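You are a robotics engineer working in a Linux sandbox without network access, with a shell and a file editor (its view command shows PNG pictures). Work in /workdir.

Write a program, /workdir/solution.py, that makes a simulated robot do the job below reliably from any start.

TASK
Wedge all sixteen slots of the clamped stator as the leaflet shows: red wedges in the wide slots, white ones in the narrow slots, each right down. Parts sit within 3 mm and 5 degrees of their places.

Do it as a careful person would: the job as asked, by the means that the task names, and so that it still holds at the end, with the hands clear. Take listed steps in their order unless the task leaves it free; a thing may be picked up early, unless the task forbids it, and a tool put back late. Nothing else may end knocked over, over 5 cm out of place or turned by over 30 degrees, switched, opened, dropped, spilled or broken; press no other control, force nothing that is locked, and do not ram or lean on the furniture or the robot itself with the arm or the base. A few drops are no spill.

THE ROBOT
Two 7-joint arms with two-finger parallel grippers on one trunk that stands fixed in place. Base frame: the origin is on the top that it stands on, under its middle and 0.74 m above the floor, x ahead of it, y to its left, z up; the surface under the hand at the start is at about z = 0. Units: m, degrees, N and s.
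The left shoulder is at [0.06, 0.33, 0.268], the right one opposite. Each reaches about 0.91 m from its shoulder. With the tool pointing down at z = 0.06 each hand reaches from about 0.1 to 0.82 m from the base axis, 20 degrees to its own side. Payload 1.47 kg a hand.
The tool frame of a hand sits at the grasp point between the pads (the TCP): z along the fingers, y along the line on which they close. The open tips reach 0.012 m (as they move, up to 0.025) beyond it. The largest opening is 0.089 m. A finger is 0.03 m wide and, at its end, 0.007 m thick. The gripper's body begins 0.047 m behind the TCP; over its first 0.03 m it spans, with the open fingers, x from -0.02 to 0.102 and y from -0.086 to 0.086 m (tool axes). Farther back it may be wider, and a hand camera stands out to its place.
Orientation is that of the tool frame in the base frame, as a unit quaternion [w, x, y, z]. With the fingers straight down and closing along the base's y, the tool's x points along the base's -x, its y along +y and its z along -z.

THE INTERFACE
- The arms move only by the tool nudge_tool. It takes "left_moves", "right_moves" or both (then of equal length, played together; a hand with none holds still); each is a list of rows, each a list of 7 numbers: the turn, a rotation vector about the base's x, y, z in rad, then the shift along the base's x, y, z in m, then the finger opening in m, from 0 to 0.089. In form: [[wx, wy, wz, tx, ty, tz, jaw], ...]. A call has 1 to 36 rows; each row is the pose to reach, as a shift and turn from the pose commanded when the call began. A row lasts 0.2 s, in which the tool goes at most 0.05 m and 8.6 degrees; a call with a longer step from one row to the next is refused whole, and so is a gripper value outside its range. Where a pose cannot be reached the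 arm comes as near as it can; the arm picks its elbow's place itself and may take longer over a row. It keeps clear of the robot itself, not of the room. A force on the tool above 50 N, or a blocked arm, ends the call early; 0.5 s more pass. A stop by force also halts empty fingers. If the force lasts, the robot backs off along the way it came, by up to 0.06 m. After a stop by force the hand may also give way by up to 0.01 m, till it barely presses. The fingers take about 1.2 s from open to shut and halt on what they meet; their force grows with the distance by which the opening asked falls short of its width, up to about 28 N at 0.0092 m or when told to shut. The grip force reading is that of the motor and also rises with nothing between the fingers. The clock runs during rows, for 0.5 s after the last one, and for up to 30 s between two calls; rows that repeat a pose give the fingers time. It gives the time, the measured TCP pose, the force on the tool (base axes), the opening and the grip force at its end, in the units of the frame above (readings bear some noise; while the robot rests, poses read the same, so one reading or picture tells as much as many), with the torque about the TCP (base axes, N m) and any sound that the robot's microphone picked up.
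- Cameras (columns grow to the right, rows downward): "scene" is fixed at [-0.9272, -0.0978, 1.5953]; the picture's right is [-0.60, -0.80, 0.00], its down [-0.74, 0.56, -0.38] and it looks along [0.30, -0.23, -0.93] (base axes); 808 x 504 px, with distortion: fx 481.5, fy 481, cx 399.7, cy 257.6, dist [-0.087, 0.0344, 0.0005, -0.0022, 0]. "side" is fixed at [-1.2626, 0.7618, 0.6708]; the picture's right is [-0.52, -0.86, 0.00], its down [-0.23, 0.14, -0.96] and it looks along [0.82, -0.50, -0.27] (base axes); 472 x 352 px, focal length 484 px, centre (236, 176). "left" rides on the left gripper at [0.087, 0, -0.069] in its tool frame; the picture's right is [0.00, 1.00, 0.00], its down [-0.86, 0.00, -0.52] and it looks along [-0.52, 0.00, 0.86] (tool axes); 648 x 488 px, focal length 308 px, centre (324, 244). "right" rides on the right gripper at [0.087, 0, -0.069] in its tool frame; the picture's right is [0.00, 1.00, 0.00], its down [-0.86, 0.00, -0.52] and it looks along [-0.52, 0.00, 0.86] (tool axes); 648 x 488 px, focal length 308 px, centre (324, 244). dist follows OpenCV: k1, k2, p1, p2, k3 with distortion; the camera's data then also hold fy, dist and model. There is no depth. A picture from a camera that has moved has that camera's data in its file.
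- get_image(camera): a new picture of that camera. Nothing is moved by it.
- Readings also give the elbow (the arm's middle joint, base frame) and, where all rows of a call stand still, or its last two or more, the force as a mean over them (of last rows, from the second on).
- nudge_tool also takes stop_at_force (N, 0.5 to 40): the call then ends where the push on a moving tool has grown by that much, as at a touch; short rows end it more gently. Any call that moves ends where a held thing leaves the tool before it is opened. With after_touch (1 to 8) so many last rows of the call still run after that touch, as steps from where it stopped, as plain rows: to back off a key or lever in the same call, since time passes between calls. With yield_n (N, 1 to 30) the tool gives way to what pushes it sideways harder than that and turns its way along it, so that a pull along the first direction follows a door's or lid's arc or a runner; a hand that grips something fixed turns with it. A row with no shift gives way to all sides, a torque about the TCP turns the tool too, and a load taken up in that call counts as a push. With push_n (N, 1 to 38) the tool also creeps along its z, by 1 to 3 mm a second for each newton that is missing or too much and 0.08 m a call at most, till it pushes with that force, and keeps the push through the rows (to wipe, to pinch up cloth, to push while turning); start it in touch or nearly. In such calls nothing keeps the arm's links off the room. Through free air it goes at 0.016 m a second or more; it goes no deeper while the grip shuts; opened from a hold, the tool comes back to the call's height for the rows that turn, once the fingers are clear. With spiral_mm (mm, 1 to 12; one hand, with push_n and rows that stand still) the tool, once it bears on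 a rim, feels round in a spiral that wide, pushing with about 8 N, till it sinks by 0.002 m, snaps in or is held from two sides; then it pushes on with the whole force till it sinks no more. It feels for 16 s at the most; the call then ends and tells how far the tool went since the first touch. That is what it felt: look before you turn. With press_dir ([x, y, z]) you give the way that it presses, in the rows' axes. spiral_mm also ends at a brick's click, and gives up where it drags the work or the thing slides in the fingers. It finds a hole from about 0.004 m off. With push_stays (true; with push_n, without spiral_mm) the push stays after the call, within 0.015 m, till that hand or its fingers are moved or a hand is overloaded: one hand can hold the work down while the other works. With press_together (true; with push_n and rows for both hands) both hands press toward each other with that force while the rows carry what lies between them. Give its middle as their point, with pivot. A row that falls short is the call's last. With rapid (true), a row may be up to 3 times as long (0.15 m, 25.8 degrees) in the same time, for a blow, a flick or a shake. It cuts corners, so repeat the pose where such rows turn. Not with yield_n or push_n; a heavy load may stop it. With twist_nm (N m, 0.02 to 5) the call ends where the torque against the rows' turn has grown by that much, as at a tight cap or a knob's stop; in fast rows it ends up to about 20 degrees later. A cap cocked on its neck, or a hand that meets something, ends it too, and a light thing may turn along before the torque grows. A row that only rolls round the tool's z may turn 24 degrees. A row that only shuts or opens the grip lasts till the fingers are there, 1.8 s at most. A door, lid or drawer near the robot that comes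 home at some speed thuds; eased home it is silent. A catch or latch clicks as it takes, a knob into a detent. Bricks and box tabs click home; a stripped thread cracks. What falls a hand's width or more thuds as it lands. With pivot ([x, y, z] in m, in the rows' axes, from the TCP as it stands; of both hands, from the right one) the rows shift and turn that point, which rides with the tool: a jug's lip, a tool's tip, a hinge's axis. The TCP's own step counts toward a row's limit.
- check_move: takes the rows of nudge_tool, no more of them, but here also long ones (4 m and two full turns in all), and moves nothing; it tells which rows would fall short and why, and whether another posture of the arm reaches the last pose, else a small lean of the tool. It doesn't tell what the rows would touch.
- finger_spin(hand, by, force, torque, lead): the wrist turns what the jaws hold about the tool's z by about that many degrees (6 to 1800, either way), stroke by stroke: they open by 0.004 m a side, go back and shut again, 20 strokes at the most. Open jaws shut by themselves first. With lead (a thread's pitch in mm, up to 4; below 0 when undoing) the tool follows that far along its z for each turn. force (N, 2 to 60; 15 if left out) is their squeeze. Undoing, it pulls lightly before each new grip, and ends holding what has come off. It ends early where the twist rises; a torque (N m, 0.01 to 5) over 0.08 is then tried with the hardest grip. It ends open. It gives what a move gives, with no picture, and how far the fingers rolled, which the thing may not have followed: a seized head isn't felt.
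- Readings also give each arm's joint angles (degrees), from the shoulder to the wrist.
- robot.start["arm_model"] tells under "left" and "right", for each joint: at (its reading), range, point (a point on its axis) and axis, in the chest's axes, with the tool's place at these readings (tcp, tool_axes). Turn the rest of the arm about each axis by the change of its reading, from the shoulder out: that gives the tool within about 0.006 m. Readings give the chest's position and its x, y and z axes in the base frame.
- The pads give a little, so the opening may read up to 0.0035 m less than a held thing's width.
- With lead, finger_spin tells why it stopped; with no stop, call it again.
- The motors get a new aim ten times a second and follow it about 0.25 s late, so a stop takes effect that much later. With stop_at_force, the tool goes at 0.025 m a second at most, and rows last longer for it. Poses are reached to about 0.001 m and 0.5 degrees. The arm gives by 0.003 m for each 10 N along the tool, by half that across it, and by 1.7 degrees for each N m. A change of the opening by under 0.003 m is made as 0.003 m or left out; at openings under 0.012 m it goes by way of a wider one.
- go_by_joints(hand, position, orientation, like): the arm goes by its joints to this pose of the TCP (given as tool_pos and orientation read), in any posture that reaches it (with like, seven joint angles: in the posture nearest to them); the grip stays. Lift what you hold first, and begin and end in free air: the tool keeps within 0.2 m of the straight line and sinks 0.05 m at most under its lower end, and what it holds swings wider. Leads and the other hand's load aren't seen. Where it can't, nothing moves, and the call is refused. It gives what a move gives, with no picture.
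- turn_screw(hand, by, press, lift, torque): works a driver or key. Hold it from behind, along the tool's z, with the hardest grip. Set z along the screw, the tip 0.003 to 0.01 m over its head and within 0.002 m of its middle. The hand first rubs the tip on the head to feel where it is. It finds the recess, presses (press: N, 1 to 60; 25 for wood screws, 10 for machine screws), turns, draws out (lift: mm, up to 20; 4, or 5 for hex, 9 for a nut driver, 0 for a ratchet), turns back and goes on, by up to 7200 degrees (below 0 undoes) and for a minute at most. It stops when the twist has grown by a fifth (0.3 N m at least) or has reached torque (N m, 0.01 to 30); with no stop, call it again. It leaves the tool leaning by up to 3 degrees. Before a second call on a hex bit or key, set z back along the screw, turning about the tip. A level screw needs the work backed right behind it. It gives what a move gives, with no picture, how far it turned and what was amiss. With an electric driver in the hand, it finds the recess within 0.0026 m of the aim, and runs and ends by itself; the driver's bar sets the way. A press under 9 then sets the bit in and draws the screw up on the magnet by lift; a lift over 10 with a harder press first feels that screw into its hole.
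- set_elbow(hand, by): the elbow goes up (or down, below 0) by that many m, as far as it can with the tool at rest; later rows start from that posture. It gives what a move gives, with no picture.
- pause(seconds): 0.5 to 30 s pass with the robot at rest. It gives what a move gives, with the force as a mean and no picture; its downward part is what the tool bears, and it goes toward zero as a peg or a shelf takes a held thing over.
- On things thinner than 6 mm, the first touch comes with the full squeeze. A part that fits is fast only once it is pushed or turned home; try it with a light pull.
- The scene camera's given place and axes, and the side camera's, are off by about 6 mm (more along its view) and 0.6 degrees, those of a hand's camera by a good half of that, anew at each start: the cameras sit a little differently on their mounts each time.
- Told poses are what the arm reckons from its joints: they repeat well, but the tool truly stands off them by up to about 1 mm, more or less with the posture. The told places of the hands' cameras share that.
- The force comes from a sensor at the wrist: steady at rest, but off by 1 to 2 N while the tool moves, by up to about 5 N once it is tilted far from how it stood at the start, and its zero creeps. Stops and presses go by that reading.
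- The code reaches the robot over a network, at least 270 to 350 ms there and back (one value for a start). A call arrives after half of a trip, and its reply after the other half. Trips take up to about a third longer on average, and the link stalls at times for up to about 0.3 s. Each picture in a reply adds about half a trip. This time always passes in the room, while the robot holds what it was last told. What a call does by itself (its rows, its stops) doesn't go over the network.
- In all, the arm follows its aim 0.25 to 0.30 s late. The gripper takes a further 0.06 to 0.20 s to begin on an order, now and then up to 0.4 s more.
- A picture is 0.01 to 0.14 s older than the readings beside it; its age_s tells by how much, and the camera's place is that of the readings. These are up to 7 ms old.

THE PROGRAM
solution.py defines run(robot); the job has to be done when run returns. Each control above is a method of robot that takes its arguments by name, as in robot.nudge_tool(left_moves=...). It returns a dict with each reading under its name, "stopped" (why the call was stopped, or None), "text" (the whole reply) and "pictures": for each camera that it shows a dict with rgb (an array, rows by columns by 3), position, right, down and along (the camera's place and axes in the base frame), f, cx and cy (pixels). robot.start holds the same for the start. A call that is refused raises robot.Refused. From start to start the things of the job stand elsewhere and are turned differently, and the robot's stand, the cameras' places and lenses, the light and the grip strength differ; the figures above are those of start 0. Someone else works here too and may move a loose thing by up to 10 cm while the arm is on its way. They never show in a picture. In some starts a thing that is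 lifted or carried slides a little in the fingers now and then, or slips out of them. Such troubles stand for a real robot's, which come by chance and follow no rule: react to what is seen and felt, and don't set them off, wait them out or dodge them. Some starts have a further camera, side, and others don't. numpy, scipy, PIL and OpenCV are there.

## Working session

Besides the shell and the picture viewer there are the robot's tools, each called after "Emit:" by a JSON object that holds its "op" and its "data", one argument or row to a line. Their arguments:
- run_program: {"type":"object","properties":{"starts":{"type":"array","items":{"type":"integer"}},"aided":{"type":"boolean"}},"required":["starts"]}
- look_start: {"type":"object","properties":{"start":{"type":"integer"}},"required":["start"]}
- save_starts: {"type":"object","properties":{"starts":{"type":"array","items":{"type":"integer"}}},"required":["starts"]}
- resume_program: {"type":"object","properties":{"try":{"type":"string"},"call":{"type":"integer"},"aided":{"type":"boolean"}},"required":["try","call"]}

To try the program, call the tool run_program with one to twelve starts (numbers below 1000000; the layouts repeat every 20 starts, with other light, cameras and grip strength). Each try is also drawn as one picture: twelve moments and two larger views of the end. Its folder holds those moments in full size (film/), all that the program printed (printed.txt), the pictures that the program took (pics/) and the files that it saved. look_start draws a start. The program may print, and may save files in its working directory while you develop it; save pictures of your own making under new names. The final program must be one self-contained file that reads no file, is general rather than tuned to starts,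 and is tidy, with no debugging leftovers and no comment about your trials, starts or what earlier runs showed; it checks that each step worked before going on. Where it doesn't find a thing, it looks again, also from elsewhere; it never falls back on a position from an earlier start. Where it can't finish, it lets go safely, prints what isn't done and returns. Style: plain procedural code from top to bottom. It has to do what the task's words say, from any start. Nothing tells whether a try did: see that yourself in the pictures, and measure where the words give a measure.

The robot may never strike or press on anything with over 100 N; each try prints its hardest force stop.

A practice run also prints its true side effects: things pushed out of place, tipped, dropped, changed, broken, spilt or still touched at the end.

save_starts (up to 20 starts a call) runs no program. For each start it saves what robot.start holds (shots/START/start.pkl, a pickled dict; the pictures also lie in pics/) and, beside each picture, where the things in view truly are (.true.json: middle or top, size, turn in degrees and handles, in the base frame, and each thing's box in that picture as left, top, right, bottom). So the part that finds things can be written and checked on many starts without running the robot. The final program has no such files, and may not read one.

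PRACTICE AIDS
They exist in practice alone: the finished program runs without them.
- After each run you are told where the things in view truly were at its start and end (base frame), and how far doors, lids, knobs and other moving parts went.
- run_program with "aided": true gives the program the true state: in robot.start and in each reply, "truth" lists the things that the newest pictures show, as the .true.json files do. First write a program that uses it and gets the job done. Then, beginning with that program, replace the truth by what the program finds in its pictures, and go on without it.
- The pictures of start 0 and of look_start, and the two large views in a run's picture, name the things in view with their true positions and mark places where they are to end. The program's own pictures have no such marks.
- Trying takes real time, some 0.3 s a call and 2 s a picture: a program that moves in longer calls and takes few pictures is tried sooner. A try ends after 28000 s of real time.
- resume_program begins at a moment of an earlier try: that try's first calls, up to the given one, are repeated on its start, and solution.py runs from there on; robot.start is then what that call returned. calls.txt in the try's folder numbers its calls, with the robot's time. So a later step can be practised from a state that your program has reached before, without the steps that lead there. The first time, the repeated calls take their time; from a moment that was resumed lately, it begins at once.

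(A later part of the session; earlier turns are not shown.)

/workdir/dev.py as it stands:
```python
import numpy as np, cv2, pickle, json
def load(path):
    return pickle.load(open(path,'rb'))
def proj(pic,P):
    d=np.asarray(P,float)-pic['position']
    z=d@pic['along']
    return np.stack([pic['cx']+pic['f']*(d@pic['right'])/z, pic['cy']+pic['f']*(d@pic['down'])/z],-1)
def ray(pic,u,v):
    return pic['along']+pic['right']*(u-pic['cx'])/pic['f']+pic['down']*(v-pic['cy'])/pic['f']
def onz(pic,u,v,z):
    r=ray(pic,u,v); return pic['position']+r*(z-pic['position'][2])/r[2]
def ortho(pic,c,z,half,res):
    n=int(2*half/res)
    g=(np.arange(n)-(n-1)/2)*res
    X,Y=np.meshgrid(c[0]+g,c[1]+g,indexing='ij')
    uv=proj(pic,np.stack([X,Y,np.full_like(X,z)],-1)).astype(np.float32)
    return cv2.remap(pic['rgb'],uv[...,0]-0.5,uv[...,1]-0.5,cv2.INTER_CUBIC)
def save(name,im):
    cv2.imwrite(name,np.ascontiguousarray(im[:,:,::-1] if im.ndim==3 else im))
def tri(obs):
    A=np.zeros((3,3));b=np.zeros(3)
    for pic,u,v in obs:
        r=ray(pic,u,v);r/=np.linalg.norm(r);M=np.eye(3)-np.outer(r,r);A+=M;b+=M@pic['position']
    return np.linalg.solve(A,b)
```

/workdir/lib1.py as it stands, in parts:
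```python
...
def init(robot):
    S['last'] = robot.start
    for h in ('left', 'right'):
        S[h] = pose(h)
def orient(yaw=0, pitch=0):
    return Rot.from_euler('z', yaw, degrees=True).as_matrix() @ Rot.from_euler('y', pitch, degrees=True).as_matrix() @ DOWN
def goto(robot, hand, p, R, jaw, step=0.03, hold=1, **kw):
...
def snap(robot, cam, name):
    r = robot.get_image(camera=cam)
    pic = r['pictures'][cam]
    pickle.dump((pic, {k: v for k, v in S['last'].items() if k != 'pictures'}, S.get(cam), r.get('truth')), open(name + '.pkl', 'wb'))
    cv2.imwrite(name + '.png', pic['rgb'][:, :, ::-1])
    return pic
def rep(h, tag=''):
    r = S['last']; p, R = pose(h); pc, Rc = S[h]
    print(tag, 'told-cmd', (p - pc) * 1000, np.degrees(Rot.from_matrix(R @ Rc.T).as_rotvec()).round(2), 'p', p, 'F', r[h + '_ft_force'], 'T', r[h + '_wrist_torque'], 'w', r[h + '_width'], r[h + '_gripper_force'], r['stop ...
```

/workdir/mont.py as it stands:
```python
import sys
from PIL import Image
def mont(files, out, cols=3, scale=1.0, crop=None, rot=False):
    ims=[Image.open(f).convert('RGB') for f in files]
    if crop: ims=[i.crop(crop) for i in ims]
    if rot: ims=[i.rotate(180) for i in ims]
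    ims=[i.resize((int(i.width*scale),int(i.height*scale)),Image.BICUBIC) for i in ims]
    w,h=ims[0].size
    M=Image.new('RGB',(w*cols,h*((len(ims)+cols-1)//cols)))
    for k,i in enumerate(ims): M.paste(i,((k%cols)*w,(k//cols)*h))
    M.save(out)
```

Emit:
{"op": "run_program", "data": {
  "starts": [0],
  "aided": true
}}

```text
start 0: the program ran to its end; ended at 41 s after 31 calls; force stops 0; side effects: sw wide7 is still touched; picture: runs/004_start0/film.png
truly, at the start (base frame, m): wide wedge middle [0.19, 0.153, 0.026], turned -94.0 degrees; wide wedge middle [0.187, 0.115, 0.026], turned -94.0 degrees; narrow wedge middle [0.207, -0.216, 0.026], turned -112.0 degrees; narrow wedge middle [0.193, -0.251, 0.026], turned -112.0 degrees; wide wedge middle [0.225, 0.15, 0.026], turned -94.0 degrees; wide wedge middle [0.223, 0.112, 0.026], turned -94.0 degrees; narrow wedge middle [0.241, -0.229, 0.026], turned -112.0 degrees; narrow wedge middle [0.227, -0.264, 0.026], turned -112.0 degrees; wide wedge middle [0.261, 0.148, 0.026], turned -94.0 degrees; wide wedge middle [0.259, 0.11, 0.026], turned -94.0 degrees; narrow wedge middle [0.274, -0.242, 0.026], turned -112.0 degrees; narrow wedge middle [0.26, -0.278, 0.026], turned -112.0 degrees; wide wedge middle [0.297, 0.145, 0.026], turned -94.0 degrees; wide wedge middle [0.295, 0.107, 0.026], turned -94.0 degrees; narrow wedge middle [0.308, -0.255, 0.026], turned -112.0 degrees; narrow wedge middle [0.294, -0.291, 0.026], turned -112.0 degrees
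truly, at the end (base frame, m): wide wedge middle [0.19, 0.153, 0.026], turned -94.0 degrees; wide wedge middle [0.187, 0.115, 0.026], turned -94.0 degrees; narrow wedge middle [0.207, -0.216, 0.026], turned -112.0 degrees; narrow wedge middle [0.193, -0.251, 0.026], turned -112.0 degrees; narrow wedge middle [0.241, -0.229, 0.026], turned -112.0 degrees; narrow wedge middle [0.227, -0.264, 0.026], turned -112.0 degrees; narrow wedge middle [0.274, -0.242, 0.026], turned -112.0 degrees; narrow wedge middle [0.26, -0.278, 0.026], turned -112.0 degrees; wide wedge middle [0.271, -0.091, 0.109], turned -94.0 degrees; narrow wedge middle [0.308, -0.255, 0.026], turned -112.0 degrees; narrow wedge middle [0.294, -0.291, 0.026], turned -112.0 degrees; narrow wedge block middle [0.251, -0.253, 0.009], turned -112.0 degrees; wide wedge block middle [0.242, 0.13, 0.009], turned -94.0 degrees; stator leaflet middle [0.541, -0.116, 0.133], turned -86.0 degrees; spinner nut middle [0.252, 0.222, 0.012], turned -90.0 degrees; small thumb nut middle [0.195, 0.237, 0.007], turned -90.0 degrees
ght_tool_pos: [0.2505, -0.3605, 0.2999]
right_orientation: [-0.001, 0.0, 1.0, -0.001]
right_ft_force: [0.0, 0.4, 0.1]
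right_mean force: [0.04, 0.41, 0.11]
right_wrist_torque: [-0.05, 0.0, 0.0]
right_width: 0.0888
right_gripper_force: 0.0
right_joint angles: [49.1, -72.9, -27.6, 145.5, -27.1, 103.8, -146.5]
right_elbow: [-0.096, -0.5469, 0.3991]
left joints allow a turn about the tool's z of: [120.0, -270.0]
chest position: [0.0, 0.0001, 0.2679]
chest axes: [[1.0, 0.0, 0.0], [0.0, 1.0, 0.0], [0.0, 0.0, 1.0]]
lift told-cmd [ 0.2 -0.1  0. ] [ 0.01  0.16 -0.13] p [0.2952 0.1069 0.07  ] F [-0.3, -0.3, 0.2] T [0.05, -0.05, 0.0] w 0.0027 24.4 None 27.5
     cam in cmd [ 86.3458  -0.9254 -69.3   ] [-0.5183  0.0017  0.8552] [-0.0007  1.0001 -0.0024] [24.6, -10.6, 20.0, 157.8, 6.9, 32.5, -55.7]
lift told-cmd [0.  0.1 0.3] [ 0.01  0.16 -0.13] p [0.295  0.1071 0.1603] F [0.1, -0.3, 0.2] T [0.05, 0.01, 0.0] w 0.0027 24.6 None 31.2
     cam in cmd [ 86.1742  -0.5125 -69.5   ] [-0.5185  0.0015  0.8552] [-0.0003  1.0001 -0.002 ] [26.1, -24.6, 17.0, 151.5, 8.9, 52.5, -57.9]
[{'name': 'wide wedge', 'centre': [0.294, 0.108, 0.124], 'size': [0.008, 0.003, 0.052], 'yaw': -94.0, 'tilt': 0, 'foot_top_z': [0.098, 0.15]}]
over told-cmd [0.1 0.2 0. ] [ 0.01  0.16 -0.13] p [ 0.3101 -0.0933  0.16  ] F [-0.3, 0.0, 0.5] T [0.01, -0.05, 0.01] w 0.0027 24.3 None 34.4
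     cam in cmd [ 85.7612  -0.6841 -69.6   ] [-0.5183  0.0014  0.8553] [-0.0004  1.0001 -0.0019] [31.2, 9.7, 29.3, 118.2, -5.8, 53.5, -30.4]
over told-cmd [0.2 0.5 0.2] [ 0.01  0.16 -0.13] p [ 0.3182 -0.093   0.1452] F [-0.5, -0.4, 0.2] T [0.06, -0.09, 0.01] w 0.0027 25.4 None 36.4
     cam in cmd [ 85.9468  -0.8975 -69.7   ] [-0.5184  0.0018  0.8551] [-0.0002  1.0001 -0.0021] [31.1, 11.8, 28.7, 118.3, -7.1, 51.5, -30.4]
over told-cmd [ 0.1 -0.1  0. ] [ 0.01  0.16 -0.13] p [ 0.3056 -0.0916  0.145 ] F [-0.5, -0.3, 0.0] T [0.05, -0.09, 0.0] w 0.0027 25.2 None 38.4
     cam in cmd [ 86.5523  -0.8396 -69.6   ] [-0.5184  0.0014  0.8552] [-0.0006  1.0001 -0.002 ] [31.5, 10.4, 29.3, 120.1, -6.4, 51.0, -29.6]
over told-cmd [ 0.3  0.1 -0.1] [ 0.01  0.16 -0.13] p [ 0.2723 -0.0914  0.1449] F [-0.1, -0.1, 0.1] T [0.02, -0.02, 0.01] w 0.0027 24.9 None 40.7
     cam in cmd [ 86.4525  -0.8327 -69.2   ] [-0.5184  0.0015  0.8551] [-0.0004  1.0001 -0.002 ] [32.9, 7.3, 31.0, 123.8, -4.8, 50.0, -27.3]
[{'name': 'wide wedge', 'centre': [0.271, -0.091, 0.109], 'size': [0.008, 0.003, 0.052], 'yaw': -94.0, 'tilt': 0, 'foot_top_z': [0.083, 0.135]}]
```

```bash
cd /workdir; grep -E "told-cmd|cam in" runs/004_start0/printed.txt | head -20; python3 -c "
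from mont import *
d='runs/004_start0/'
mont([d+f'e{i:02d}.png' for i in (6,7,8,10,11,12,13,14)],'view/a.png',4,1.5,crop=(164,130,484,488))
"
```

```text
mv told-cmd [-0.4  0.2 -0.3] [ 0.   -0.23 -0.11] p [0.2946 0.1072 0.1497] F [-0.3, 0.0, 0.1] T [0.0, -0.05, 0.01] w 0.0195 0.0 None 5.2
     cam in cmd [ 86.6   0.7 -69.4] [-0.5201  0.0001  0.8541] [-0.0011  1.     -0.0009] [39.0, -22.7, 4.6, 152.9, 2.2, 49.7, -138.3]
mv told-cmd [ 0.1  0.2 -0.1] [ 0.01  0.16 -0.13] p [0.2951 0.1072 0.1199] F [-0.1, -0.2, 0.0] T [0.04, -0.02, 0.01] w 0.0195 0.1 None 9.2
     cam in cmd [ 85.9816  -0.3987 -69.5   ] [-0.5182  0.0017  0.8553] [-0.0004  1.0001 -0.0022] [25.5, -19.5, 18.6, 155.0, 8.9, 44.0, -57.4]
mv told-cmd [-0.1  0.3 -0.1] [ 0.01  0.16 -0.13] p [0.2951 0.1073 0.1199] F [0.0, -0.3, -0.1] T [0.05, -0.01, 0.01] w 0.0195 0.0 None 11.2
     cam in cmd [ 85.9956  -0.1992 -69.5   ] [-0.5183  0.0018  0.8553] [-0.0005  1.0001 -0.0023] [25.5, -19.5, 18.6, 155.0, 8.9, 44.0, -57.5]
mv told-cmd [-0.3  0.3 -0.1] [ 0.01  0.16 -0.13] p [0.2951 0.1073 0.1199] F [0.0, -0.3, -0.1] T [0.06, 0.0, 0.01] w 0.0195 0.0 None 13.4
     cam in cmd [ 86.0095   0.0003 -69.5   ] [-0.5183  0.0018  0.8552] [-0.0005  1.0001 -0.0023] [25.5, -19.5, 18.6, 155.0, 8.9, 44.0, -57.5]
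mv told-cmd [ 0.2 -0.4  0.2] [ 0.01  0.16 -0.13] p [0.2958 0.1066 0.1202] F [0.2, -0.3, -0.3] T [0.05, 0.02, 0.01] w 0.0195 0.1 None 15.4
     cam in cmd [ 86.659   -0.7468 -69.8   ] [-0.5184  0.0015  0.8552] [-0.0009  1.     -0.0022] [25.5, -19.3, 18.6, 154.8, 8.8, 44.0, -57.4]
mv told-cmd [-0.2  0.3  0. ] [ 0.01  0.16 -0.13] p [0.2948 0.1073 0.12  ] F [-0.1, -0.6, 0.0] T [0.09, -0.02, 0.01] w 0.0195 0.1 None 17.5
     cam in cmd [ 86.1811  -0.4127 -69.6   ] [-0.5186  0.0016  0.855 ] [-0.0006  1.0001 -0.0022] [25.5, -19.5, 18.6, 155.0, 8.9, 44.0, -57.5]
above told-cmd [ 0.1 -0.1 -0.2] [ 0.01  0.16 -0.13] p [0.2951 0.1069 0.0798] F [0.2, 0.1, 0.5] T [-0.01, 0.02, 0.0] w 0.0195 0.1 None 19.7
     cam in cmd [ 86.3667  -0.6262 -69.7   ] [-0.5183  0.0018  0.8552] [-0.0009  1.     -0.0025] [24.8, -12.5, 19.8, 157.3, 7.5, 34.8, -56.2]
at told-cmd [ 0.4 -0.4  0.3] [ 0.01  0.16 -0.13] p [0.2954 0.1066 0.0623] F [-0.2, 0.1, 0.4] T [-0.02, -0.05, 0.01] w 0.0195 0.0 None 22.5
     cam in cmd [ 86.5523  -0.8396 -70.    ] [-0.5186  0.0015  0.8551] [-0.0005  1.0001 -0.0021] [24.3, -9.0, 20.2, 158.0, 6.2, 30.7, -55.2]
shut told-cmd [ 0.4 -0.4  0.3] [ 0.01  0.16 -0.13] p [0.2954 0.1066 0.0623] F [-0.1, 0.1, 0.4] T [-0.02, -0.03, 0.01] w 0.0027 25.3 None 25.1
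     cam in cmd [ 86.5523  -0.8396 -69.9   ] [-0.5186  0.0016  0.8551] [-0.0005  1.0001 -0.0022] [24.3, -9.0, 20.2, 158.0, 6.2, 30.7, -55.2]
lift told-cmd [ 0.2 -0.1  0. ] [ 0.01  0.16 -0.13] p [0.2952 0.1069 0.07  ] F [-0.3, -0.3, 0.2] T [0.05, -0.05, 0.0] w 0.0027 24.4 None 27.5
     cam in cmd [ 86.3458  -0.9254 -69.3   ] [-0.5183  0.0017  0.8552] [-0.0007  1.0001 -0.0024] [24.6, -10.6, 20.0, 157.8, 6.9, 32.5, -55.7]
```

View /workdir/view/a.png

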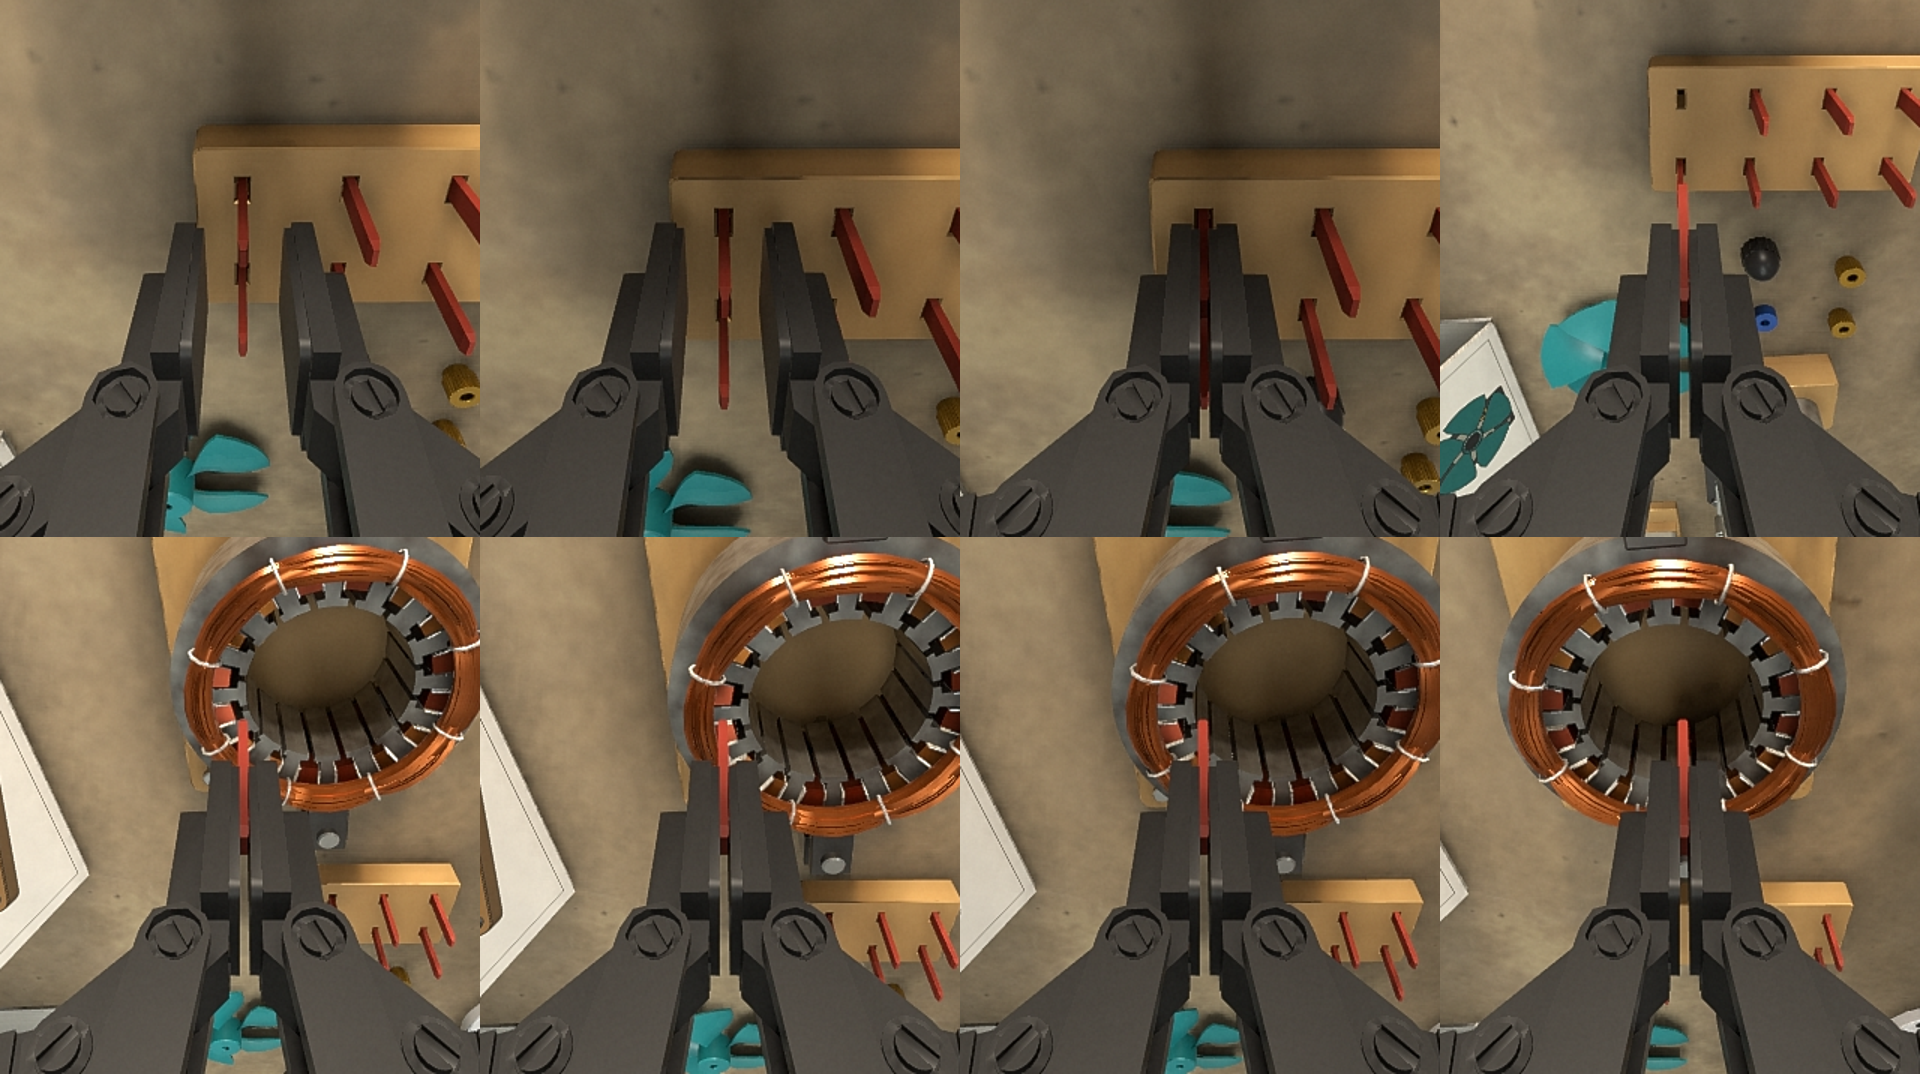

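```bash
cd /workdir; cat > t1.py <<'EOF'
from dev import *
from scipy.optimize import minimize
d='runs/003_start0/'
pic=load(d+'e07.pkl')[0]
def samp(pic,c,a,X,Y,z):
    ca,sa=np.cos(a),np.sin(a)
    P=np.stack([c[0]+ca*X-sa*Y,c[1]+sa*X+ca*Y,np.full_like(X,z)],-1)
    uv=proj(pic,P).astype(np.float32)
    return cv2.remap(pic['rgb'].astype(np.float32),uv[...,0]-0.5,uv[...,1]-0.5,cv2.INTER_CUBIC)
def views(pic,p,X,Y,z):
    return [samp(pic,p[:2]/1000,np.radians(p[2])+k*np.pi/2,X,s*Y,z) for k in range(4) for s in (1,-1)]
r,t=np.meshgrid(np.arange(0.032,0.046,0.0003),np.radians(np.arange(0,45,0.4)))
X,Y=r*np.cos(t),r*np.sin(t)
def cost(p):
    V=[np.log(v.mean(2)+10) for v in views(pic,p,X,Y,0.07)]
    V=np.array([(v-v.mean())/v.std() for v in V]);return V.var(0).mean()
o=minimize(cost,[272.7,-93.5,0.],method='Nelder-Mead',options=dict(initial_simplex=np.array([272.7,-93.5,0.])+np.vstack([np.zeros(3),np.eye(3)*.5])))
print(o.x,o.fun)
out=[]
for a in (11.25,33.75):
    g=np.arange(0.030,0.052,0.000025);h=np.arange(-0.011,0.011,0.000025)
    R,T=np.meshgrid(g,h);a=np.radians(a)
    im=np.mean(views(pic,o.x,R*np.cos(a)-T*np.sin(a),R*np.sin(a)+T*np.cos(a),0.07),0)
    gi=im.mean(2)
    def edges(prof,ax):
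        dp=np.abs(np.gradient(cv2.GaussianBlur(prof[None].astype(np.float32),(0,0),6)[0]))
        return [round(ax[i]*1000,2) for i in range(2,len(dp)-2) if dp[i]==dp[max(0,i-20):i+20].max() and dp[i]>0.25]
    for tt in (0,0.0023,0.006): print('radial at t',tt,edges(gi[np.abs(h-tt)<0.0003].mean(0),g))
    for rr in (0.0355,0.0385,0.042,0.045): print('tang at r',rr,edges(gi[:,np.abs(g-rr)<0.0004].mean(1),h))
    im=np.clip(im*1.6,0,255).astype(np.uint8).copy()
    for k in range(0,880,40):
        im[k,::8]=(0,255,0);im[::8,k]=(0,255,0)
    out.append(im)
save('view/a.png',np.hstack(out))
EOF
python3 t1.py
```

```text
[272.66779275 -93.66837255   0.53168383] 0.08012780547142029
radial at t 0 [np.float64(40.5), np.float64(44.4), np.float64(45.4), np.float64(48.43)]
radial at t 0.0023 [np.float64(33.93), np.float64(37.13), np.float64(40.45), np.float64(43.73), np.float64(45.18), np.float64(48.38)]
radial at t 0.006 [np.float64(33.5), np.float64(43.53), np.float64(50.0), np.float64(51.23)]
tang at r 0.0355 [np.float64(-10.67), np.float64(-1.17), np.float64(1.25), np.float64(10.78)]
tang at r 0.0385 [np.float64(-10.6), np.float64(-4.67), np.float64(4.63)]
tang at r 0.042 [np.float64(-4.97), np.float64(-4.07), np.float64(4.05), np.float64(4.95)]
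tang at r 0.045 [np.float64(-5.5), np.float64(-4.55), np.float64(4.53), np.float64(5.43)]
radial at t 0 [np.float64(40.5), np.float64(45.7), np.float64(48.4), np.float64(50.18)]
radial at t 0.0023 [np.float64(33.95), np.float64(37.1), np.float64(40.53), np.float64(41.7), np.float64(45.65), np.float64(48.43), np.float64(50.38)]
radial at t 0.006 [np.float64(33.45), np.float64(43.78), np.float64(45.18), np.float64(49.95), np.float64(51.73)]
tang at r 0.0355 [np.float64(-10.3), np.float64(-1.22), np.float64(1.23), np.float64(10.78)]
tang at r 0.0385 [np.float64(-10.65), np.float64(-3.35), np.float64(3.38)]
tang at r 0.042 [np.float64(-3.7), np.float64(-2.82), np.float64(2.83), np.float64(3.7)]
tang at r 0.045 [np.float64(-4.2), np.float64(-3.25), np.float64(3.28), np.float64(4.23)]
```

View /workdir/view/a.png

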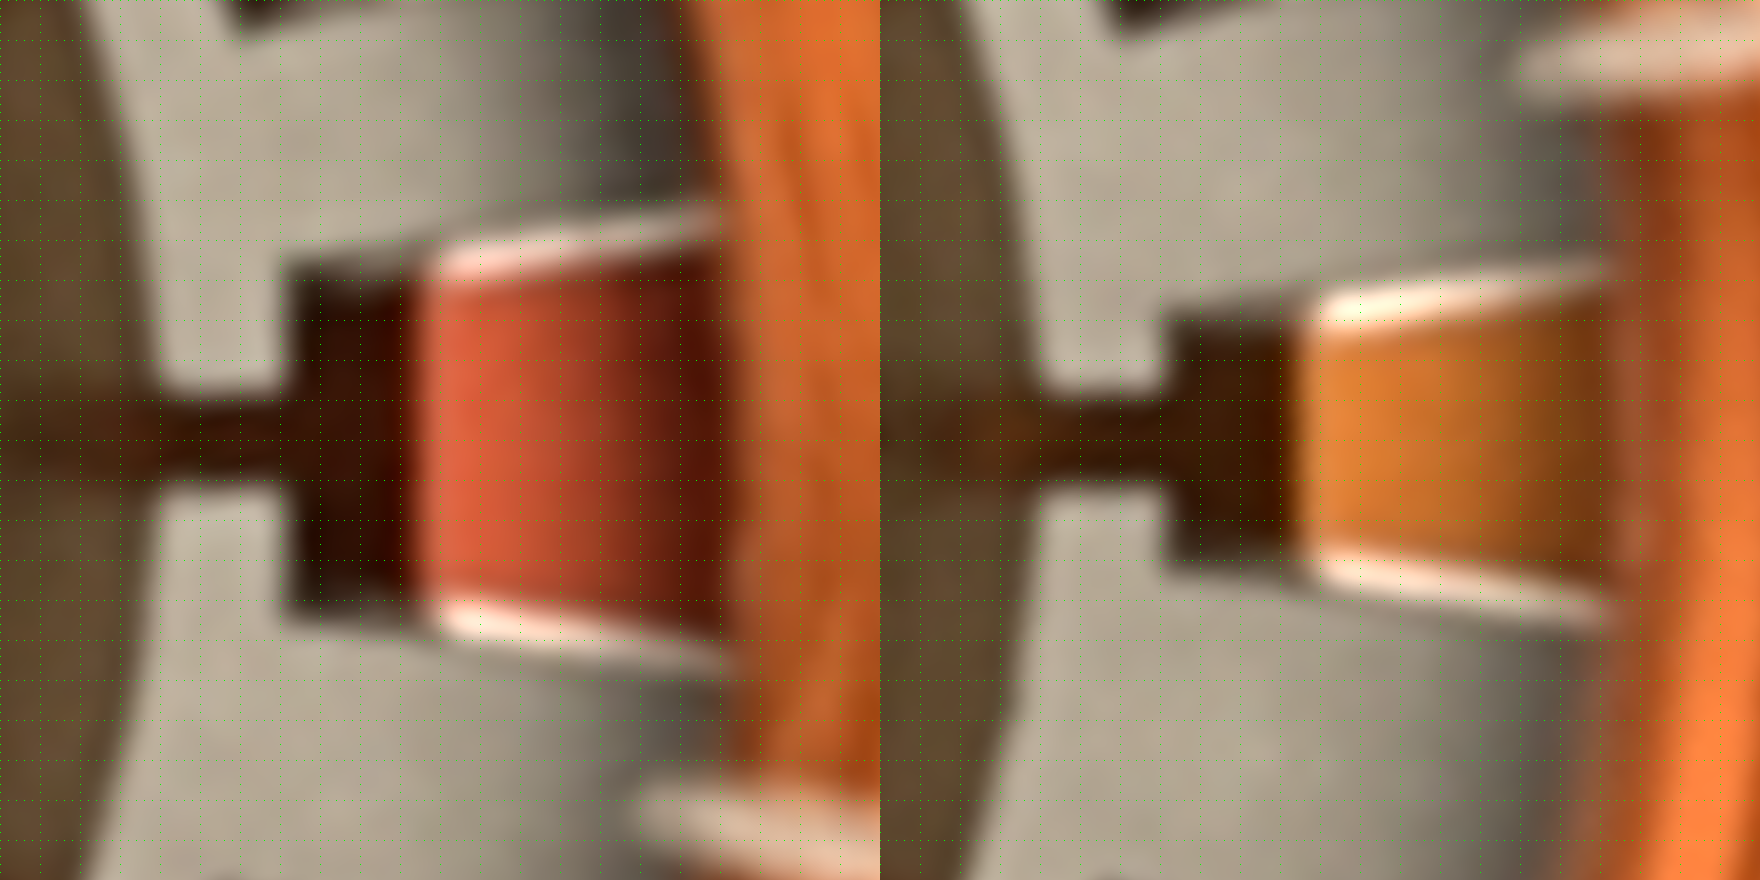

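```bash
cd /workdir; cat > fit0.py <<'EOF'
import numpy as np, cv2
SLOT_ANGLES = np.radians(11.25 + 22.5 * np.arange(16))
WIDE = np.array([k % 4 in (0, 3) for k in range(16)])
def project(pic, P):
    d = np.asarray(P, float) - pic['position']
    z = d @ pic['along']
    return np.stack([pic['cx'] - 0.5 + pic['f'] * (d @ pic['right']) / z, pic['cy'] - 0.5 + pic['f'] * (d @ pic['down']) / z], -1)
def sample(img, uv):
    sh = uv.shape[:-1]
    m = uv.reshape(-1, sh[-1], 2).astype(np.float32)
    return cv2.remap(img, m[..., 0], m[..., 1], cv2.INTER_CUBIC, borderMode=cv2.BORDER_REPLICATE).reshape(sh + img.shape[2:])
def stator_edges():
    rows = []
    for k, a in enumerate(SLOT_ANGLES):
        er, et = np.array([np.cos(a), np.sin(a)]), np.array([-np.sin(a), np.cos(a)])
        half = 0.00445 if WIDE[k] else 0.0032
        for s in (-1, 1):
            for t in np.arange(0.0021, half - 0.0006, 0.0006):
                rows.append([*(0.0371 * er + s * t * et), *(-er), k, 1])
            for r in (0.0349, 0.0355, 0.0361):
                rows.append([*(r * er + s * 0.0012 * et), *(s * et), k, 2])
            for r in (0.038, 0.0386):
                rows.append([*(r * er + s * half * et), *(s * et), k, 3])
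        for b in a + np.radians(np.linspace(4, 18.5, 9)):
            e = np.array([np.cos(b), np.sin(b)])
            rows.append([*(0.034 * e), *e, k, 0])
    return np.array(rows)
E = stator_edges()
def place(p, xy):
    c, s = np.cos(p[3]), np.sin(p[3])
    return np.stack([p[0] + c * xy[..., 0] - s * xy[..., 1], p[1] + s * xy[..., 0] + c * xy[..., 1], np.full(xy.shape[:-1], p[2])], -1)
def fit(pic, p, free=(0, 1, 3), use=None):
    g = np.sqrt(pic['rgb'].astype(np.float32).mean(2))
    g = cv2.GaussianBlur(g, (0, 0), 0.7)
    p = np.array(p, float)
    Ed = E if use is None else E[use]
    for reach in (0.002, 0.0014, 0.001, 0.0008, 0.0008):
        s = np.arange(-reach, reach + 1e-9, 0.0001)
        uv = project(pic, place(p, Ed[:, None, :2] + s[None, :, None] * Ed[:, None, 2:4]))
        step = Ed[:, None, 2:4] * 0.0003
        xy = Ed[:, None, :2] + s[None, :, None] * Ed[:, None, 2:4]
        d = sample(g, project(pic, place(p, xy + step))) - sample(g, project(pic, place(p, xy - step)))
        i = d.argmax(1); j = np.arange(len(Ed)); top = d[j, i]
        ok = (i > 0) & (i < len(s) - 1) & (top > 0.15)
        w8 = np.clip(d - 0.7 * top[:, None], 0, None)
        off = (w8 * s).sum(1) / (w8.sum(1) + 1e-9)
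        tgt = project(pic, place(p, Ed[:, :2] + off[:, None] * Ed[:, 2:4]))
        tan = np.stack([-Ed[:, 3], Ed[:, 2]], 1) * 1e-4
        t = project(pic, place(p, Ed[:, :2] + tan)) - project(pic, place(p, Ed[:, :2] - tan))
        n = np.stack([-t[:, 1], t[:, 0]], 1); n /= np.linalg.norm(n, axis=1)[:, None]
        res = lambda q: ((project(pic, place(q, Ed[:, :2])) - tgt) * n).sum(1)
        for _ in range(4):
            r = res(p)
            J = np.stack([(res(p + 1e-5 * np.eye(4)[k]) - r) / 1e-5 for k in free], 1)
            w = ok * np.minimum(top, 1.0) / (1 + (r / (reach * 500)) ** 2)
            p[list(free)] -= np.linalg.solve((J.T * w) @ J, (J.T * w) @ r)
    r = res(p)
    return p, dict(ok=ok, r=r, top=top, off=off, tgt=tgt, E=Ed, good=ok & (np.abs(r) < 0.6))
EOF
cat > t2.py <<'EOF'
from dev import *
from fit0 import *
np.set_printoptions(precision=2,suppress=True,linewidth=200)
def coarse(pic,p):
    g=cv2.GaussianBlur(np.sqrt(pic['rgb'].astype(np.float32).mean(2)),(0,0),1)
    best=None
    for dx in np.arange(-.008,.008,.0007):
        for dy in np.arange(-.008,.008,.0007):
            q=p+np.array([dx,dy,0,0])
            d=sample(g,project(pic,place(q,E[None,:,:2]+.0008*E[:,2:4])))-sample(g,project(pic,place(q,E[None,:,:2]-.0008*E[:,2:4])))
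            v=np.clip(d,-1,1).mean()
            if best is None or v>best[0]:best=(v,q)
    return best
for f in ['003_start0/e06','003_start0/e07','003_start0/e08','003_start0/e09','004_start0/e11','004_start0/e12','004_start0/e13','004_start0/e14']:
    pic=load('runs/'+f+'.pkl')[0]
    v,q=coarse(pic,np.array([.272,-.0925,.07,0.005]))
    p,info=fit(pic,q,free=(0,1,2,3));p2,i2=fit(pic,q)
    print(f,round(v,2),p*[1000,1000,1000,57.3],info['good'].mean().round(2),p2*[1000,1000,1000,57.3],i2['good'].mean().round(2),np.array([np.median(info['off'][info['good']&(E[:,5]==k)])*1000 for k in range(4)]))
EOF
python3 t2.py
```

```text
003_start0/e06 1.0 [273.07 -93.69  68.5    0.5 ] 0.99 [273.03 -93.59  70.     0.5 ] 0.81 [-0.06 -0.22 -0.12 -0.05]
003_start0/e07 1.0 [272.69 -93.67  70.01   0.5 ] 0.96 [272.69 -93.67  70.     0.5 ] 0.96 [-0.05 -0.11 -0.06  0.  ]
003_start0/e08 0.88 [272.49 -93.48  69.29   0.41] 0.83 [272.12 -93.37  70.     0.43] 0.67 [-0.02 -0.06  0.    0.11]
003_start0/e09 0.91 [277.41 -92.61  69.12   0.49] 0.81 [277.44 -93.18  70.     0.49] 0.63 [-0.04 -0.07 -0.05 -0.01]
004_start0/e11 0.89 [274.6  -87.04  66.31   0.08] 0.93 [275.17 -89.01  70.     0.1 ] 0.39 [0.01 0.02 0.04 0.12]
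004_start0/e12 0.86 [274.23 -87.42  66.71   0.09] 0.9 [274.91 -89.31  70.     0.1 ] 0.38 [0.01 0.03 0.05 0.12]
004_start0/e13 0.78 [274.76 -87.37  66.63   0.04] 0.83 [275.4  -89.27  70.     0.05] 0.33 [-0.01 -0.    0.07  0.12]
004_start0/e14 0.8 [275.76 -87.65  66.87   0.08] 0.83 [275.5  -89.47  70.     0.09] 0.36 [0.02 0.02 0.06 0.12]
```

```bash
cd /workdir; cat lib1.py > solution.py; cat >> solution.py <<'EOF'
def run(robot):
    init(robot)
    C = np.array([0.275, -0.091, 0.0])
    k = 0
    def shot(h, tag):
        nonlocal k
        rep(h, tag)
        snap(robot, h, f'e{k:02d}'); k += 1
    for h, other, sg in (('left', 'right', 1), ('right', 'left', -1)):
        goto(robot, other, [0.25, -0.36 * sg, 0.30], orient(), 0.089)
        for yaw, pitch, off, z, jaw in [(0, 0, (0, 0), 0.2, 0.089), (0, 0, (0.02, 0), 0.14, 0.089), (0, 31, (0.03, 0), 0.14, 0.089), (-25, 0, (0.01, 0.038), 0.14, 0.0), (11, 0, (0.01, -0.038), 0.14, 0.0),
                              (45, 0, (0.01, 0.038), 0.14, 0.02), (45, 0, (0.01, -0.038), 0.14, 0.02), (90, 0, (0.01, 0.038), 0.14, 0.089), (90, 0, (0.01, -0.038), 0.14, 0.089), (90, 31, (0.03, 0), 0.14, 0.089), (135, 0, (0.02, 0), 0.14, 0.089), (90, 0, (0.02, 0), 0.2, 0.089)]:
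            R = orient(sg * yaw, pitch)
            goto(robot, h, C + Rot.from_euler('z', sg * yaw, degrees=True).apply([off[0], off[1], z]), R, jaw, hold=2)
            shot(h, f'{yaw} {pitch}')
        R = orient(sg * 90)
        goto(robot, h, C + [-0.029, 0, 0.13], R, 0.0, hold=2)
        goto(robot, h, C + [-0.029, 0, 0.1], R, 0.0, hold=2)
        goto(robot, h, C + [-0.029, 0, 0.08], R, 0.0, step=0.001, stop_at_force=3)
        shot(h, 'touch top')
        goto(robot, h, C + [-0.029, 0, 0.15], R, 0.0, hold=2)
        goto(robot, h, C + [-0.11, 0, 0.15], R, 0.0, hold=2)
        goto(robot, h, C + [-0.11, 0, 0.035], R, 0.0, hold=2)
        goto(robot, h, C + [-0.11, 0, 0.01], R, 0.0, step=0.001, stop_at_force=3)
        shot(h, 'touch table')
        goto(robot, h, C + [-0.11, 0, 0.2], R, 0.0, hold=2)
        goto(robot, h, [0.25, 0.3 * sg, 0.3], orient(), 0.089, hold=2)
EOF
```

```text
(no output)
```

Emit:
{"op": "run_program", "data": {
  "starts": [0]
}}

```text
start 0: the program ran to its end; ended at 113 s after 72 calls; force stops 0; side effects: none; picture: runs/005_start0/film.png
truly, at the start (base frame, m): wide wedge middle [0.19, 0.153, 0.026], turned -94.0 degrees; wide wedge middle [0.187, 0.115, 0.026], turned -94.0 degrees; narrow wedge middle [0.207, -0.216, 0.026], turned -112.0 degrees; narrow wedge middle [0.193, -0.251, 0.026], turned -112.0 degrees; wide wedge middle [0.225, 0.15, 0.026], turned -94.0 degrees; wide wedge middle [0.223, 0.112, 0.026], turned -94.0 degrees; narrow wedge middle [0.241, -0.229, 0.026], turned -112.0 degrees; narrow wedge middle [0.227, -0.264, 0.026], turned -112.0 degrees; wide wedge middle [0.261, 0.148, 0.026], turned -94.0 degrees; wide wedge middle [0.259, 0.11, 0.026], turned -94.0 degrees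; narrow wedge middle [0.274, -0.242, 0.026], turned -112.0 degrees; narrow wedge middle [0.26, -0.278, 0.026], turned -112.0 degrees; wide wedge middle [0.297, 0.145, 0.026], turned -94.0 degrees; wide wedge middle [0.295, 0.107, 0.026], turned -94.0 degrees; narrow wedge middle [0.308, -0.255, 0.026], turned -112.0 degrees; narrow wedge middle [0.294, -0.291, 0.026], turned -112.0 degrees
truly, at the end (base frame, m): narrow wedge middle [0.207, -0.216, 0.026], turned -112.0 degrees; narrow wedge middle [0.193, -0.251, 0.026], turned -112.0 degrees; narrow wedge middle [0.241, -0.229, 0.026], turned -112.0 degrees; narrow wedge middle [0.227, -0.264, 0.026], turned -112.0 degrees; narrow wedge middle [0.274, -0.242, 0.026], turned -112.0 degrees; narrow wedge middle [0.26, -0.278, 0.026], turned -112.0 degrees; narrow wedge middle [0.308, -0.255, 0.026], turned -112.0 degrees; narrow wedge middle [0.294, -0.291, 0.026], turned -112.0 degrees; motor rotor middle [0.225, 0.355, 0.065], turned -90.0 degrees; rotor block middle [0.225, 0.355, 0.013], turned -90.0 degrees; narrow wedge block middle [0.251, -0.253, 0.009], turned -112.0 degrees; drive collar middle [0.248, 0.28, 0.005], turned -90.0 degrees; small thumb nut middle [0.195, 0.285, 0.007], turned -90.0 degrees; fan impeller middle [0.352, 0.315, 0.011], turned -90.0 degrees; spinner nut middle [0.252, 0.222, 0.012], turned -90.0 degrees; small thumb nut middle [0.195, 0.237, 0.007], turned -90.0 degrees
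0 22.1 stopped in row 4 (left hand): the force on the tool changed by as much as was asked; the commanded pose now lies on the row's line, as far along as the tool got 49.6
0 0 told-cmd [ 0.3 -0.3 -0.1] [-0.11  0.11  0.  ] p [ 0.2753 -0.0913  0.1999] F [-0.2, 0.0, -0.1] T [0.0, -0.03, 0.0] w 0.0888 0.0 None 61.4
0 0 told-cmd [ 0.3 -0.5  0. ] [-0.11  0.11  0.  ] p [ 0.2953 -0.0915  0.14  ] F [0.1, 0.1, 0.2] T [-0.02, 0.03, 0.0] w 0.0888 0.1 None 63.9
0 31 told-cmd [ 0.3 -0.2  0.1] [-0.11 -0.15  0.03] p [ 0.3053 -0.0912  0.1401] F [0.1, 0.1, -0.1] T [-0.01, 0.02, 0.0] w 0.0888 0.1 None 66.5
-25 0 told-cmd [0.1964 0.1341 0.3   ] [-0.25  0.06 -0.18] p [ 0.2682 -0.0522  0.1403] F [-0.1, -0.1, 0.2] T [0.01, -0.01, 0.0] w 0.0 21.1 None 69.3
11 0 told-cmd [-0.0655 -0.3901 -0.6   ] [-0.07  0.47  0.09] p [ 0.2775 -0.1306  0.1394] F [-0.1, 0.0, -0.4] T [0.0, -0.01, 0.0] w 0.0 21.2 None 72.2
45 0 told-cmd [ 0.6589  0.001  -0.3   ] [-0.02  0.26  0.08] p [ 0.3096 -0.0712  0.1397] F [0.2, -0.2, -0.2] T [0.03, 0.03, 0.0] w 0.0199 0.0 None 75.0
45 0 told-cmd [ 0.499  -0.4589  0.1   ] [0.13 0.32 0.08] p [ 0.2557 -0.1254  0.1401] F [-0.2, 0.2, -0.2] T [-0.02, -0.03, 0.0] w 0.0199 0.1 None 77.4
90 0 told-cmd [ 0.  -0.7 -0.1] [ 0.24  0.08 -0.  ] p [ 0.313  -0.1017  0.1399] F [-0.4, -0.1, -0.4] T [0.02, -0.06, 0.01] w 0.0888 0.0 None 80.5
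90 0 told-cmd [ 0.1 -1.  -0.2] [ 0.16  0.   -0.  ] p [ 0.2371 -0.102   0.1398] F [0.4, -0.1, 0.4] T [0.01, 0.05, 0.01] w 0.0888 0.0 None 82.8
90 31 told-cmd [ 0.1 -0.6 -0.6] [-0.08  0.26 -0.01] p [ 0.2751 -0.1216  0.1394] F [0.2, 0.1, 0.1] T [-0.02, 0.03, 0.02] w 0.0888 0.0 None 85.5
135 0 told-cmd [ 0.4421 -0.2579  0.2   ] [ 0.19 -0.17  0.13] p [ 0.2613 -0.1054  0.1402] F [-0.1, 0.0, 0.3] T [0.01, -0.02, 0.0] w 0.0888 0.1 None 88.7
90 0 told-cmd [ 0.4 -0.6  0. ] [-0.    0.16 -0.  ] p [ 0.2754 -0.1116  0.2   ] F [0.3, 0.3, -0.3] T [-0.04, 0.04, -0.01] w 0.0888 0.1 None 91.8
touch top told-cmd [0. 0. 0.] [0. 0. 0.] p [ 0.2461 -0.0917  0.0942] F [-0.1, 0.0, 0.2] T [0.0, -0.04, 0.01] w 0.0 21.0 stopped in row 9 (right hand): the force on the tool changed by as much as was asked; the commanded pose now lies on the row's line, as far along as the tool got 98.2
touch table told-cmd [0. 0. 0.] [0. 0. 0.] p [ 0.1651 -0.0907  0.0343] F [-0.9, -0.8, 1.6] T [0.06, -0.13, -0.01] w 0.0 20.8 stopped in row 3 (right hand): the force on the tool changed by as much as was asked; the commanded pose now lies on the row's line, as far along as the tool got 105.8
```

```bash
cd /workdir; grep touch runs/005_start0/printed.txt | cut -c1-170; cat > t3.py <<'EOF'
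from dev import *
from fit0 import *
from scipy.spatial.transform import Rotation as Rot
from scipy.optimize import least_squares
exec(open('t2.py').read().split('for f in')[0])
for h,ids in (('left',range(12)),('right',range(14,26))):
    obs=[]
    for i in ids:
        pic,st,cmd,_=load(f'runs/005_start0/e{i:02d}.pkl')
        v,q=coarse(pic,np.array([.274,-.091,.068,0.005]))
        p,info=fit(pic,q,free=(0,1,2,3))
        g=info['good'];Ed=E[g]
        tan=np.stack([-Ed[:,3],Ed[:,2]],1)*1e-4
        t=project(pic,place(p,Ed[:,:2]+tan))-project(pic,place(p,Ed[:,:2]-tan));n=np.stack([-t[:,1],t[:,0]],1);n/=np.linalg.norm(n,axis=1)[:,None]
        obs.append((pic,Ed,info['tgt'][g],n,p,g.mean(),st))
    def cam(pic,x,fs=0):
        C=np.stack([pic['right'],pic['down'],pic['along']],1);u,_,vt=np.linalg.svd(C);C=u@vt
        C2=C@Rot.from_rotvec(x[3:6]).as_matrix()
        return dict(pic,position=pic['position']+C@x[:3],right=C2[:,0],down=C2[:,1],along=C2[:,2],f=pic['f']*(1+fs))
    for mode in (0,1):
        def res(x):
            out=[]
            for k,(pic,Ed,tgt,n,p,_,_) in enumerate(obs):
                c=cam(pic,x[4:10],x[10]*mode)
                q=x[:4]+np.r_[x[13+3*k:16+3*k],0]
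                uv=project(c,place(q,Ed[:,:2]+x[12]*Ed[:,2:4]))
                dd=(uv-[324,244])/308;uv=uv+308*dd*(dd**2).sum(1)[:,None]*x[11]*mode
                out.append(((uv-tgt)*n).sum(1)/0.5)
            out.append(x[13:]/0.0003);out.append(x[10:12]*.1)
            return np.concatenate(out)
        o=least_squares(res,np.r_[.274,-.091,.07,0,np.zeros(9+3*len(obs))],x_scale='jac')
        x=o.x;print(h,'stator',x[:4]*[1000,1000,1000,57.3],'cam t',x[4:7]*1000,'rot',x[7:10]*57.3,'f,k1 %',x[10:12]*100,'bias',x[12]*1000,'rms',np.sqrt(np.mean(o.fun**2))*.5)
        if mode==0:
          for k,ob in enumerate(obs):print('  ',k,ob[4]*[1000,1000,1000,57.3],round(ob[5],2),x[13+3*k:16+3*k]*1000)
EOF
python3 t3.py
```

```text
touch top told-cmd [0. 0. 0.] [0. 0. 0.] p [ 0.2462 -0.0911  0.0945] F [0.0, 0.1, 0.9] T [0.08, -0.01, 0.02] w 0.0 21.3 stopped in row 9 (left hand): the force on the too
touch table told-cmd [0. 0. 0.] [0. 0. 0.] p [ 0.1644 -0.0911  0.0337] F [-0.9, 0.0, 0.3] T [0.05, -0.12, 0.02] w 0.0 22.1 stopped in row 4 (left hand): the force on the 
touch top told-cmd [0. 0. 0.] [0. 0. 0.] p [ 0.2461 -0.0917  0.0942] F [-0.1, 0.0, 0.2] T [0.0, -0.04, 0.01] w 0.0 21.0 stopped in row 9 (right hand): the force on the to
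touch table told-cmd [0. 0. 0.] [0. 0. 0.] p [ 0.1651 -0.0907  0.0343] F [-0.9, -0.8, 1.6] T [0.06, -0.13, -0.01] w 0.0 20.8 stopped in row 3 (right hand): the force on t
left stator [276.6  -89.06  68.21   0.1 ] cam t [-1.4   0.11 -2.11] rot [ 0.12  0.12 -0.03] f,k1 % [ 0. -0.] bias 0.05411649286658157 rms 0.21039924941149726
   0 [278.46 -88.12  65.13  -0.02] 0.97 [ 0.34 -0.03 -1.22]
   1 [277.68 -88.05  66.81  -0.  ] 0.92 [-0.17 -0.06  0.16]
   2 [276.75 -87.82  65.84   0.06] 0.99 [-0.15  0.23 -0.34]
   3 [277.71 -89.86  67.05  -0.04] 0.96 [-0.42 -1.3   0.3 ]
   4 [277.3  -86.49  66.93   0.04] 0.91 [-0.39  1.31  0.35]
   5 [277.69 -88.17  67.3    0.  ] 0.9 [ 1.05 -0.71  0.52]
   6 [275.82 -86.4   67.02   0.06] 0.87 [-0.97  1.    0.44]
   7 [276.82 -87.92  67.4    0.02] 0.93 [ 1.33 -0.01  0.64]
   8 [274.22 -87.51  66.95   0.09] 0.88 [-1.35  0.23  0.41]
   9 [275.73 -88.77  66.05   0.1 ] 0.98 [ 0.14  0.   -0.16]
   10 [275.35 -89.38  67.04   0.07] 0.91 [ 0.37 -0.41  0.37]
   11 [275.83 -87.84  64.92   0.05] 0.97 [ 0.21 -0.26 -1.46]
left stator [276.6  -89.06  68.27   0.1 ] cam t [-1.39  0.24 -0.89] rot [ 0.16  0.12 -0.03] f,k1 % [-0.76 -0.04] bias 0.05468824573058805 rms 0.20861690504269384
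right stator [274.82 -90.3   67.74   0.02] cam t [2.68 2.44 1.29] rot [0.23 0.21 0.48] f,k1 % [-0.  0.] bias -0.06626878878120913 rms 0.23624205874898224
   0 [273.28 -94.14  66.05   0.36] 0.94 [ 0.2  -0.06 -1.4 ]
   1 [272.29 -93.73  68.16   0.42] 0.88 [-0.34 -0.01  0.28]
   2 [273.06 -93.56  68.74   0.5 ] 0.98 [-0.05  0.04 -0.12]
   3 [274.81 -95.19  68.98   0.42] 0.9 [ 0.46 -1.02  0.61]
   4 [271.9  -91.77  67.75   0.44] 0.91 [0.01 1.37 0.24]
   5 [270.16 -92.13  68.8    0.41] 0.87 [-0.88 -0.94  0.41]
   6 [271.77 -90.03  67.91   0.47] 0.9 [0.92 0.99 0.45]
   7 [270.35 -88.46  69.13   0.4 ] 0.89 [-1.17 -0.24  0.7 ]
   8 [272.81 -88.17  67.66   0.47] 0.93 [ 1.33 -0.18  0.19]
   9 [271.27 -88.57  68.67   0.55] 0.98 [-0.25  0.03 -0.17]
   10 [274.   -86.43  68.18   0.41] 0.9 [ 0.05 -0.09  0.28]
   11 [270.64 -88.36  66.08   0.37] 0.96 [-0.27  0.11 -1.45]
right stator [274.82 -90.3   67.79   0.02] cam t [2.66 2.51 2.72] rot [0.25 0.22 0.48] f,k1 % [-0.87 -0.35] bias -0.0658798369649627 rms 0.23395631808353234
```

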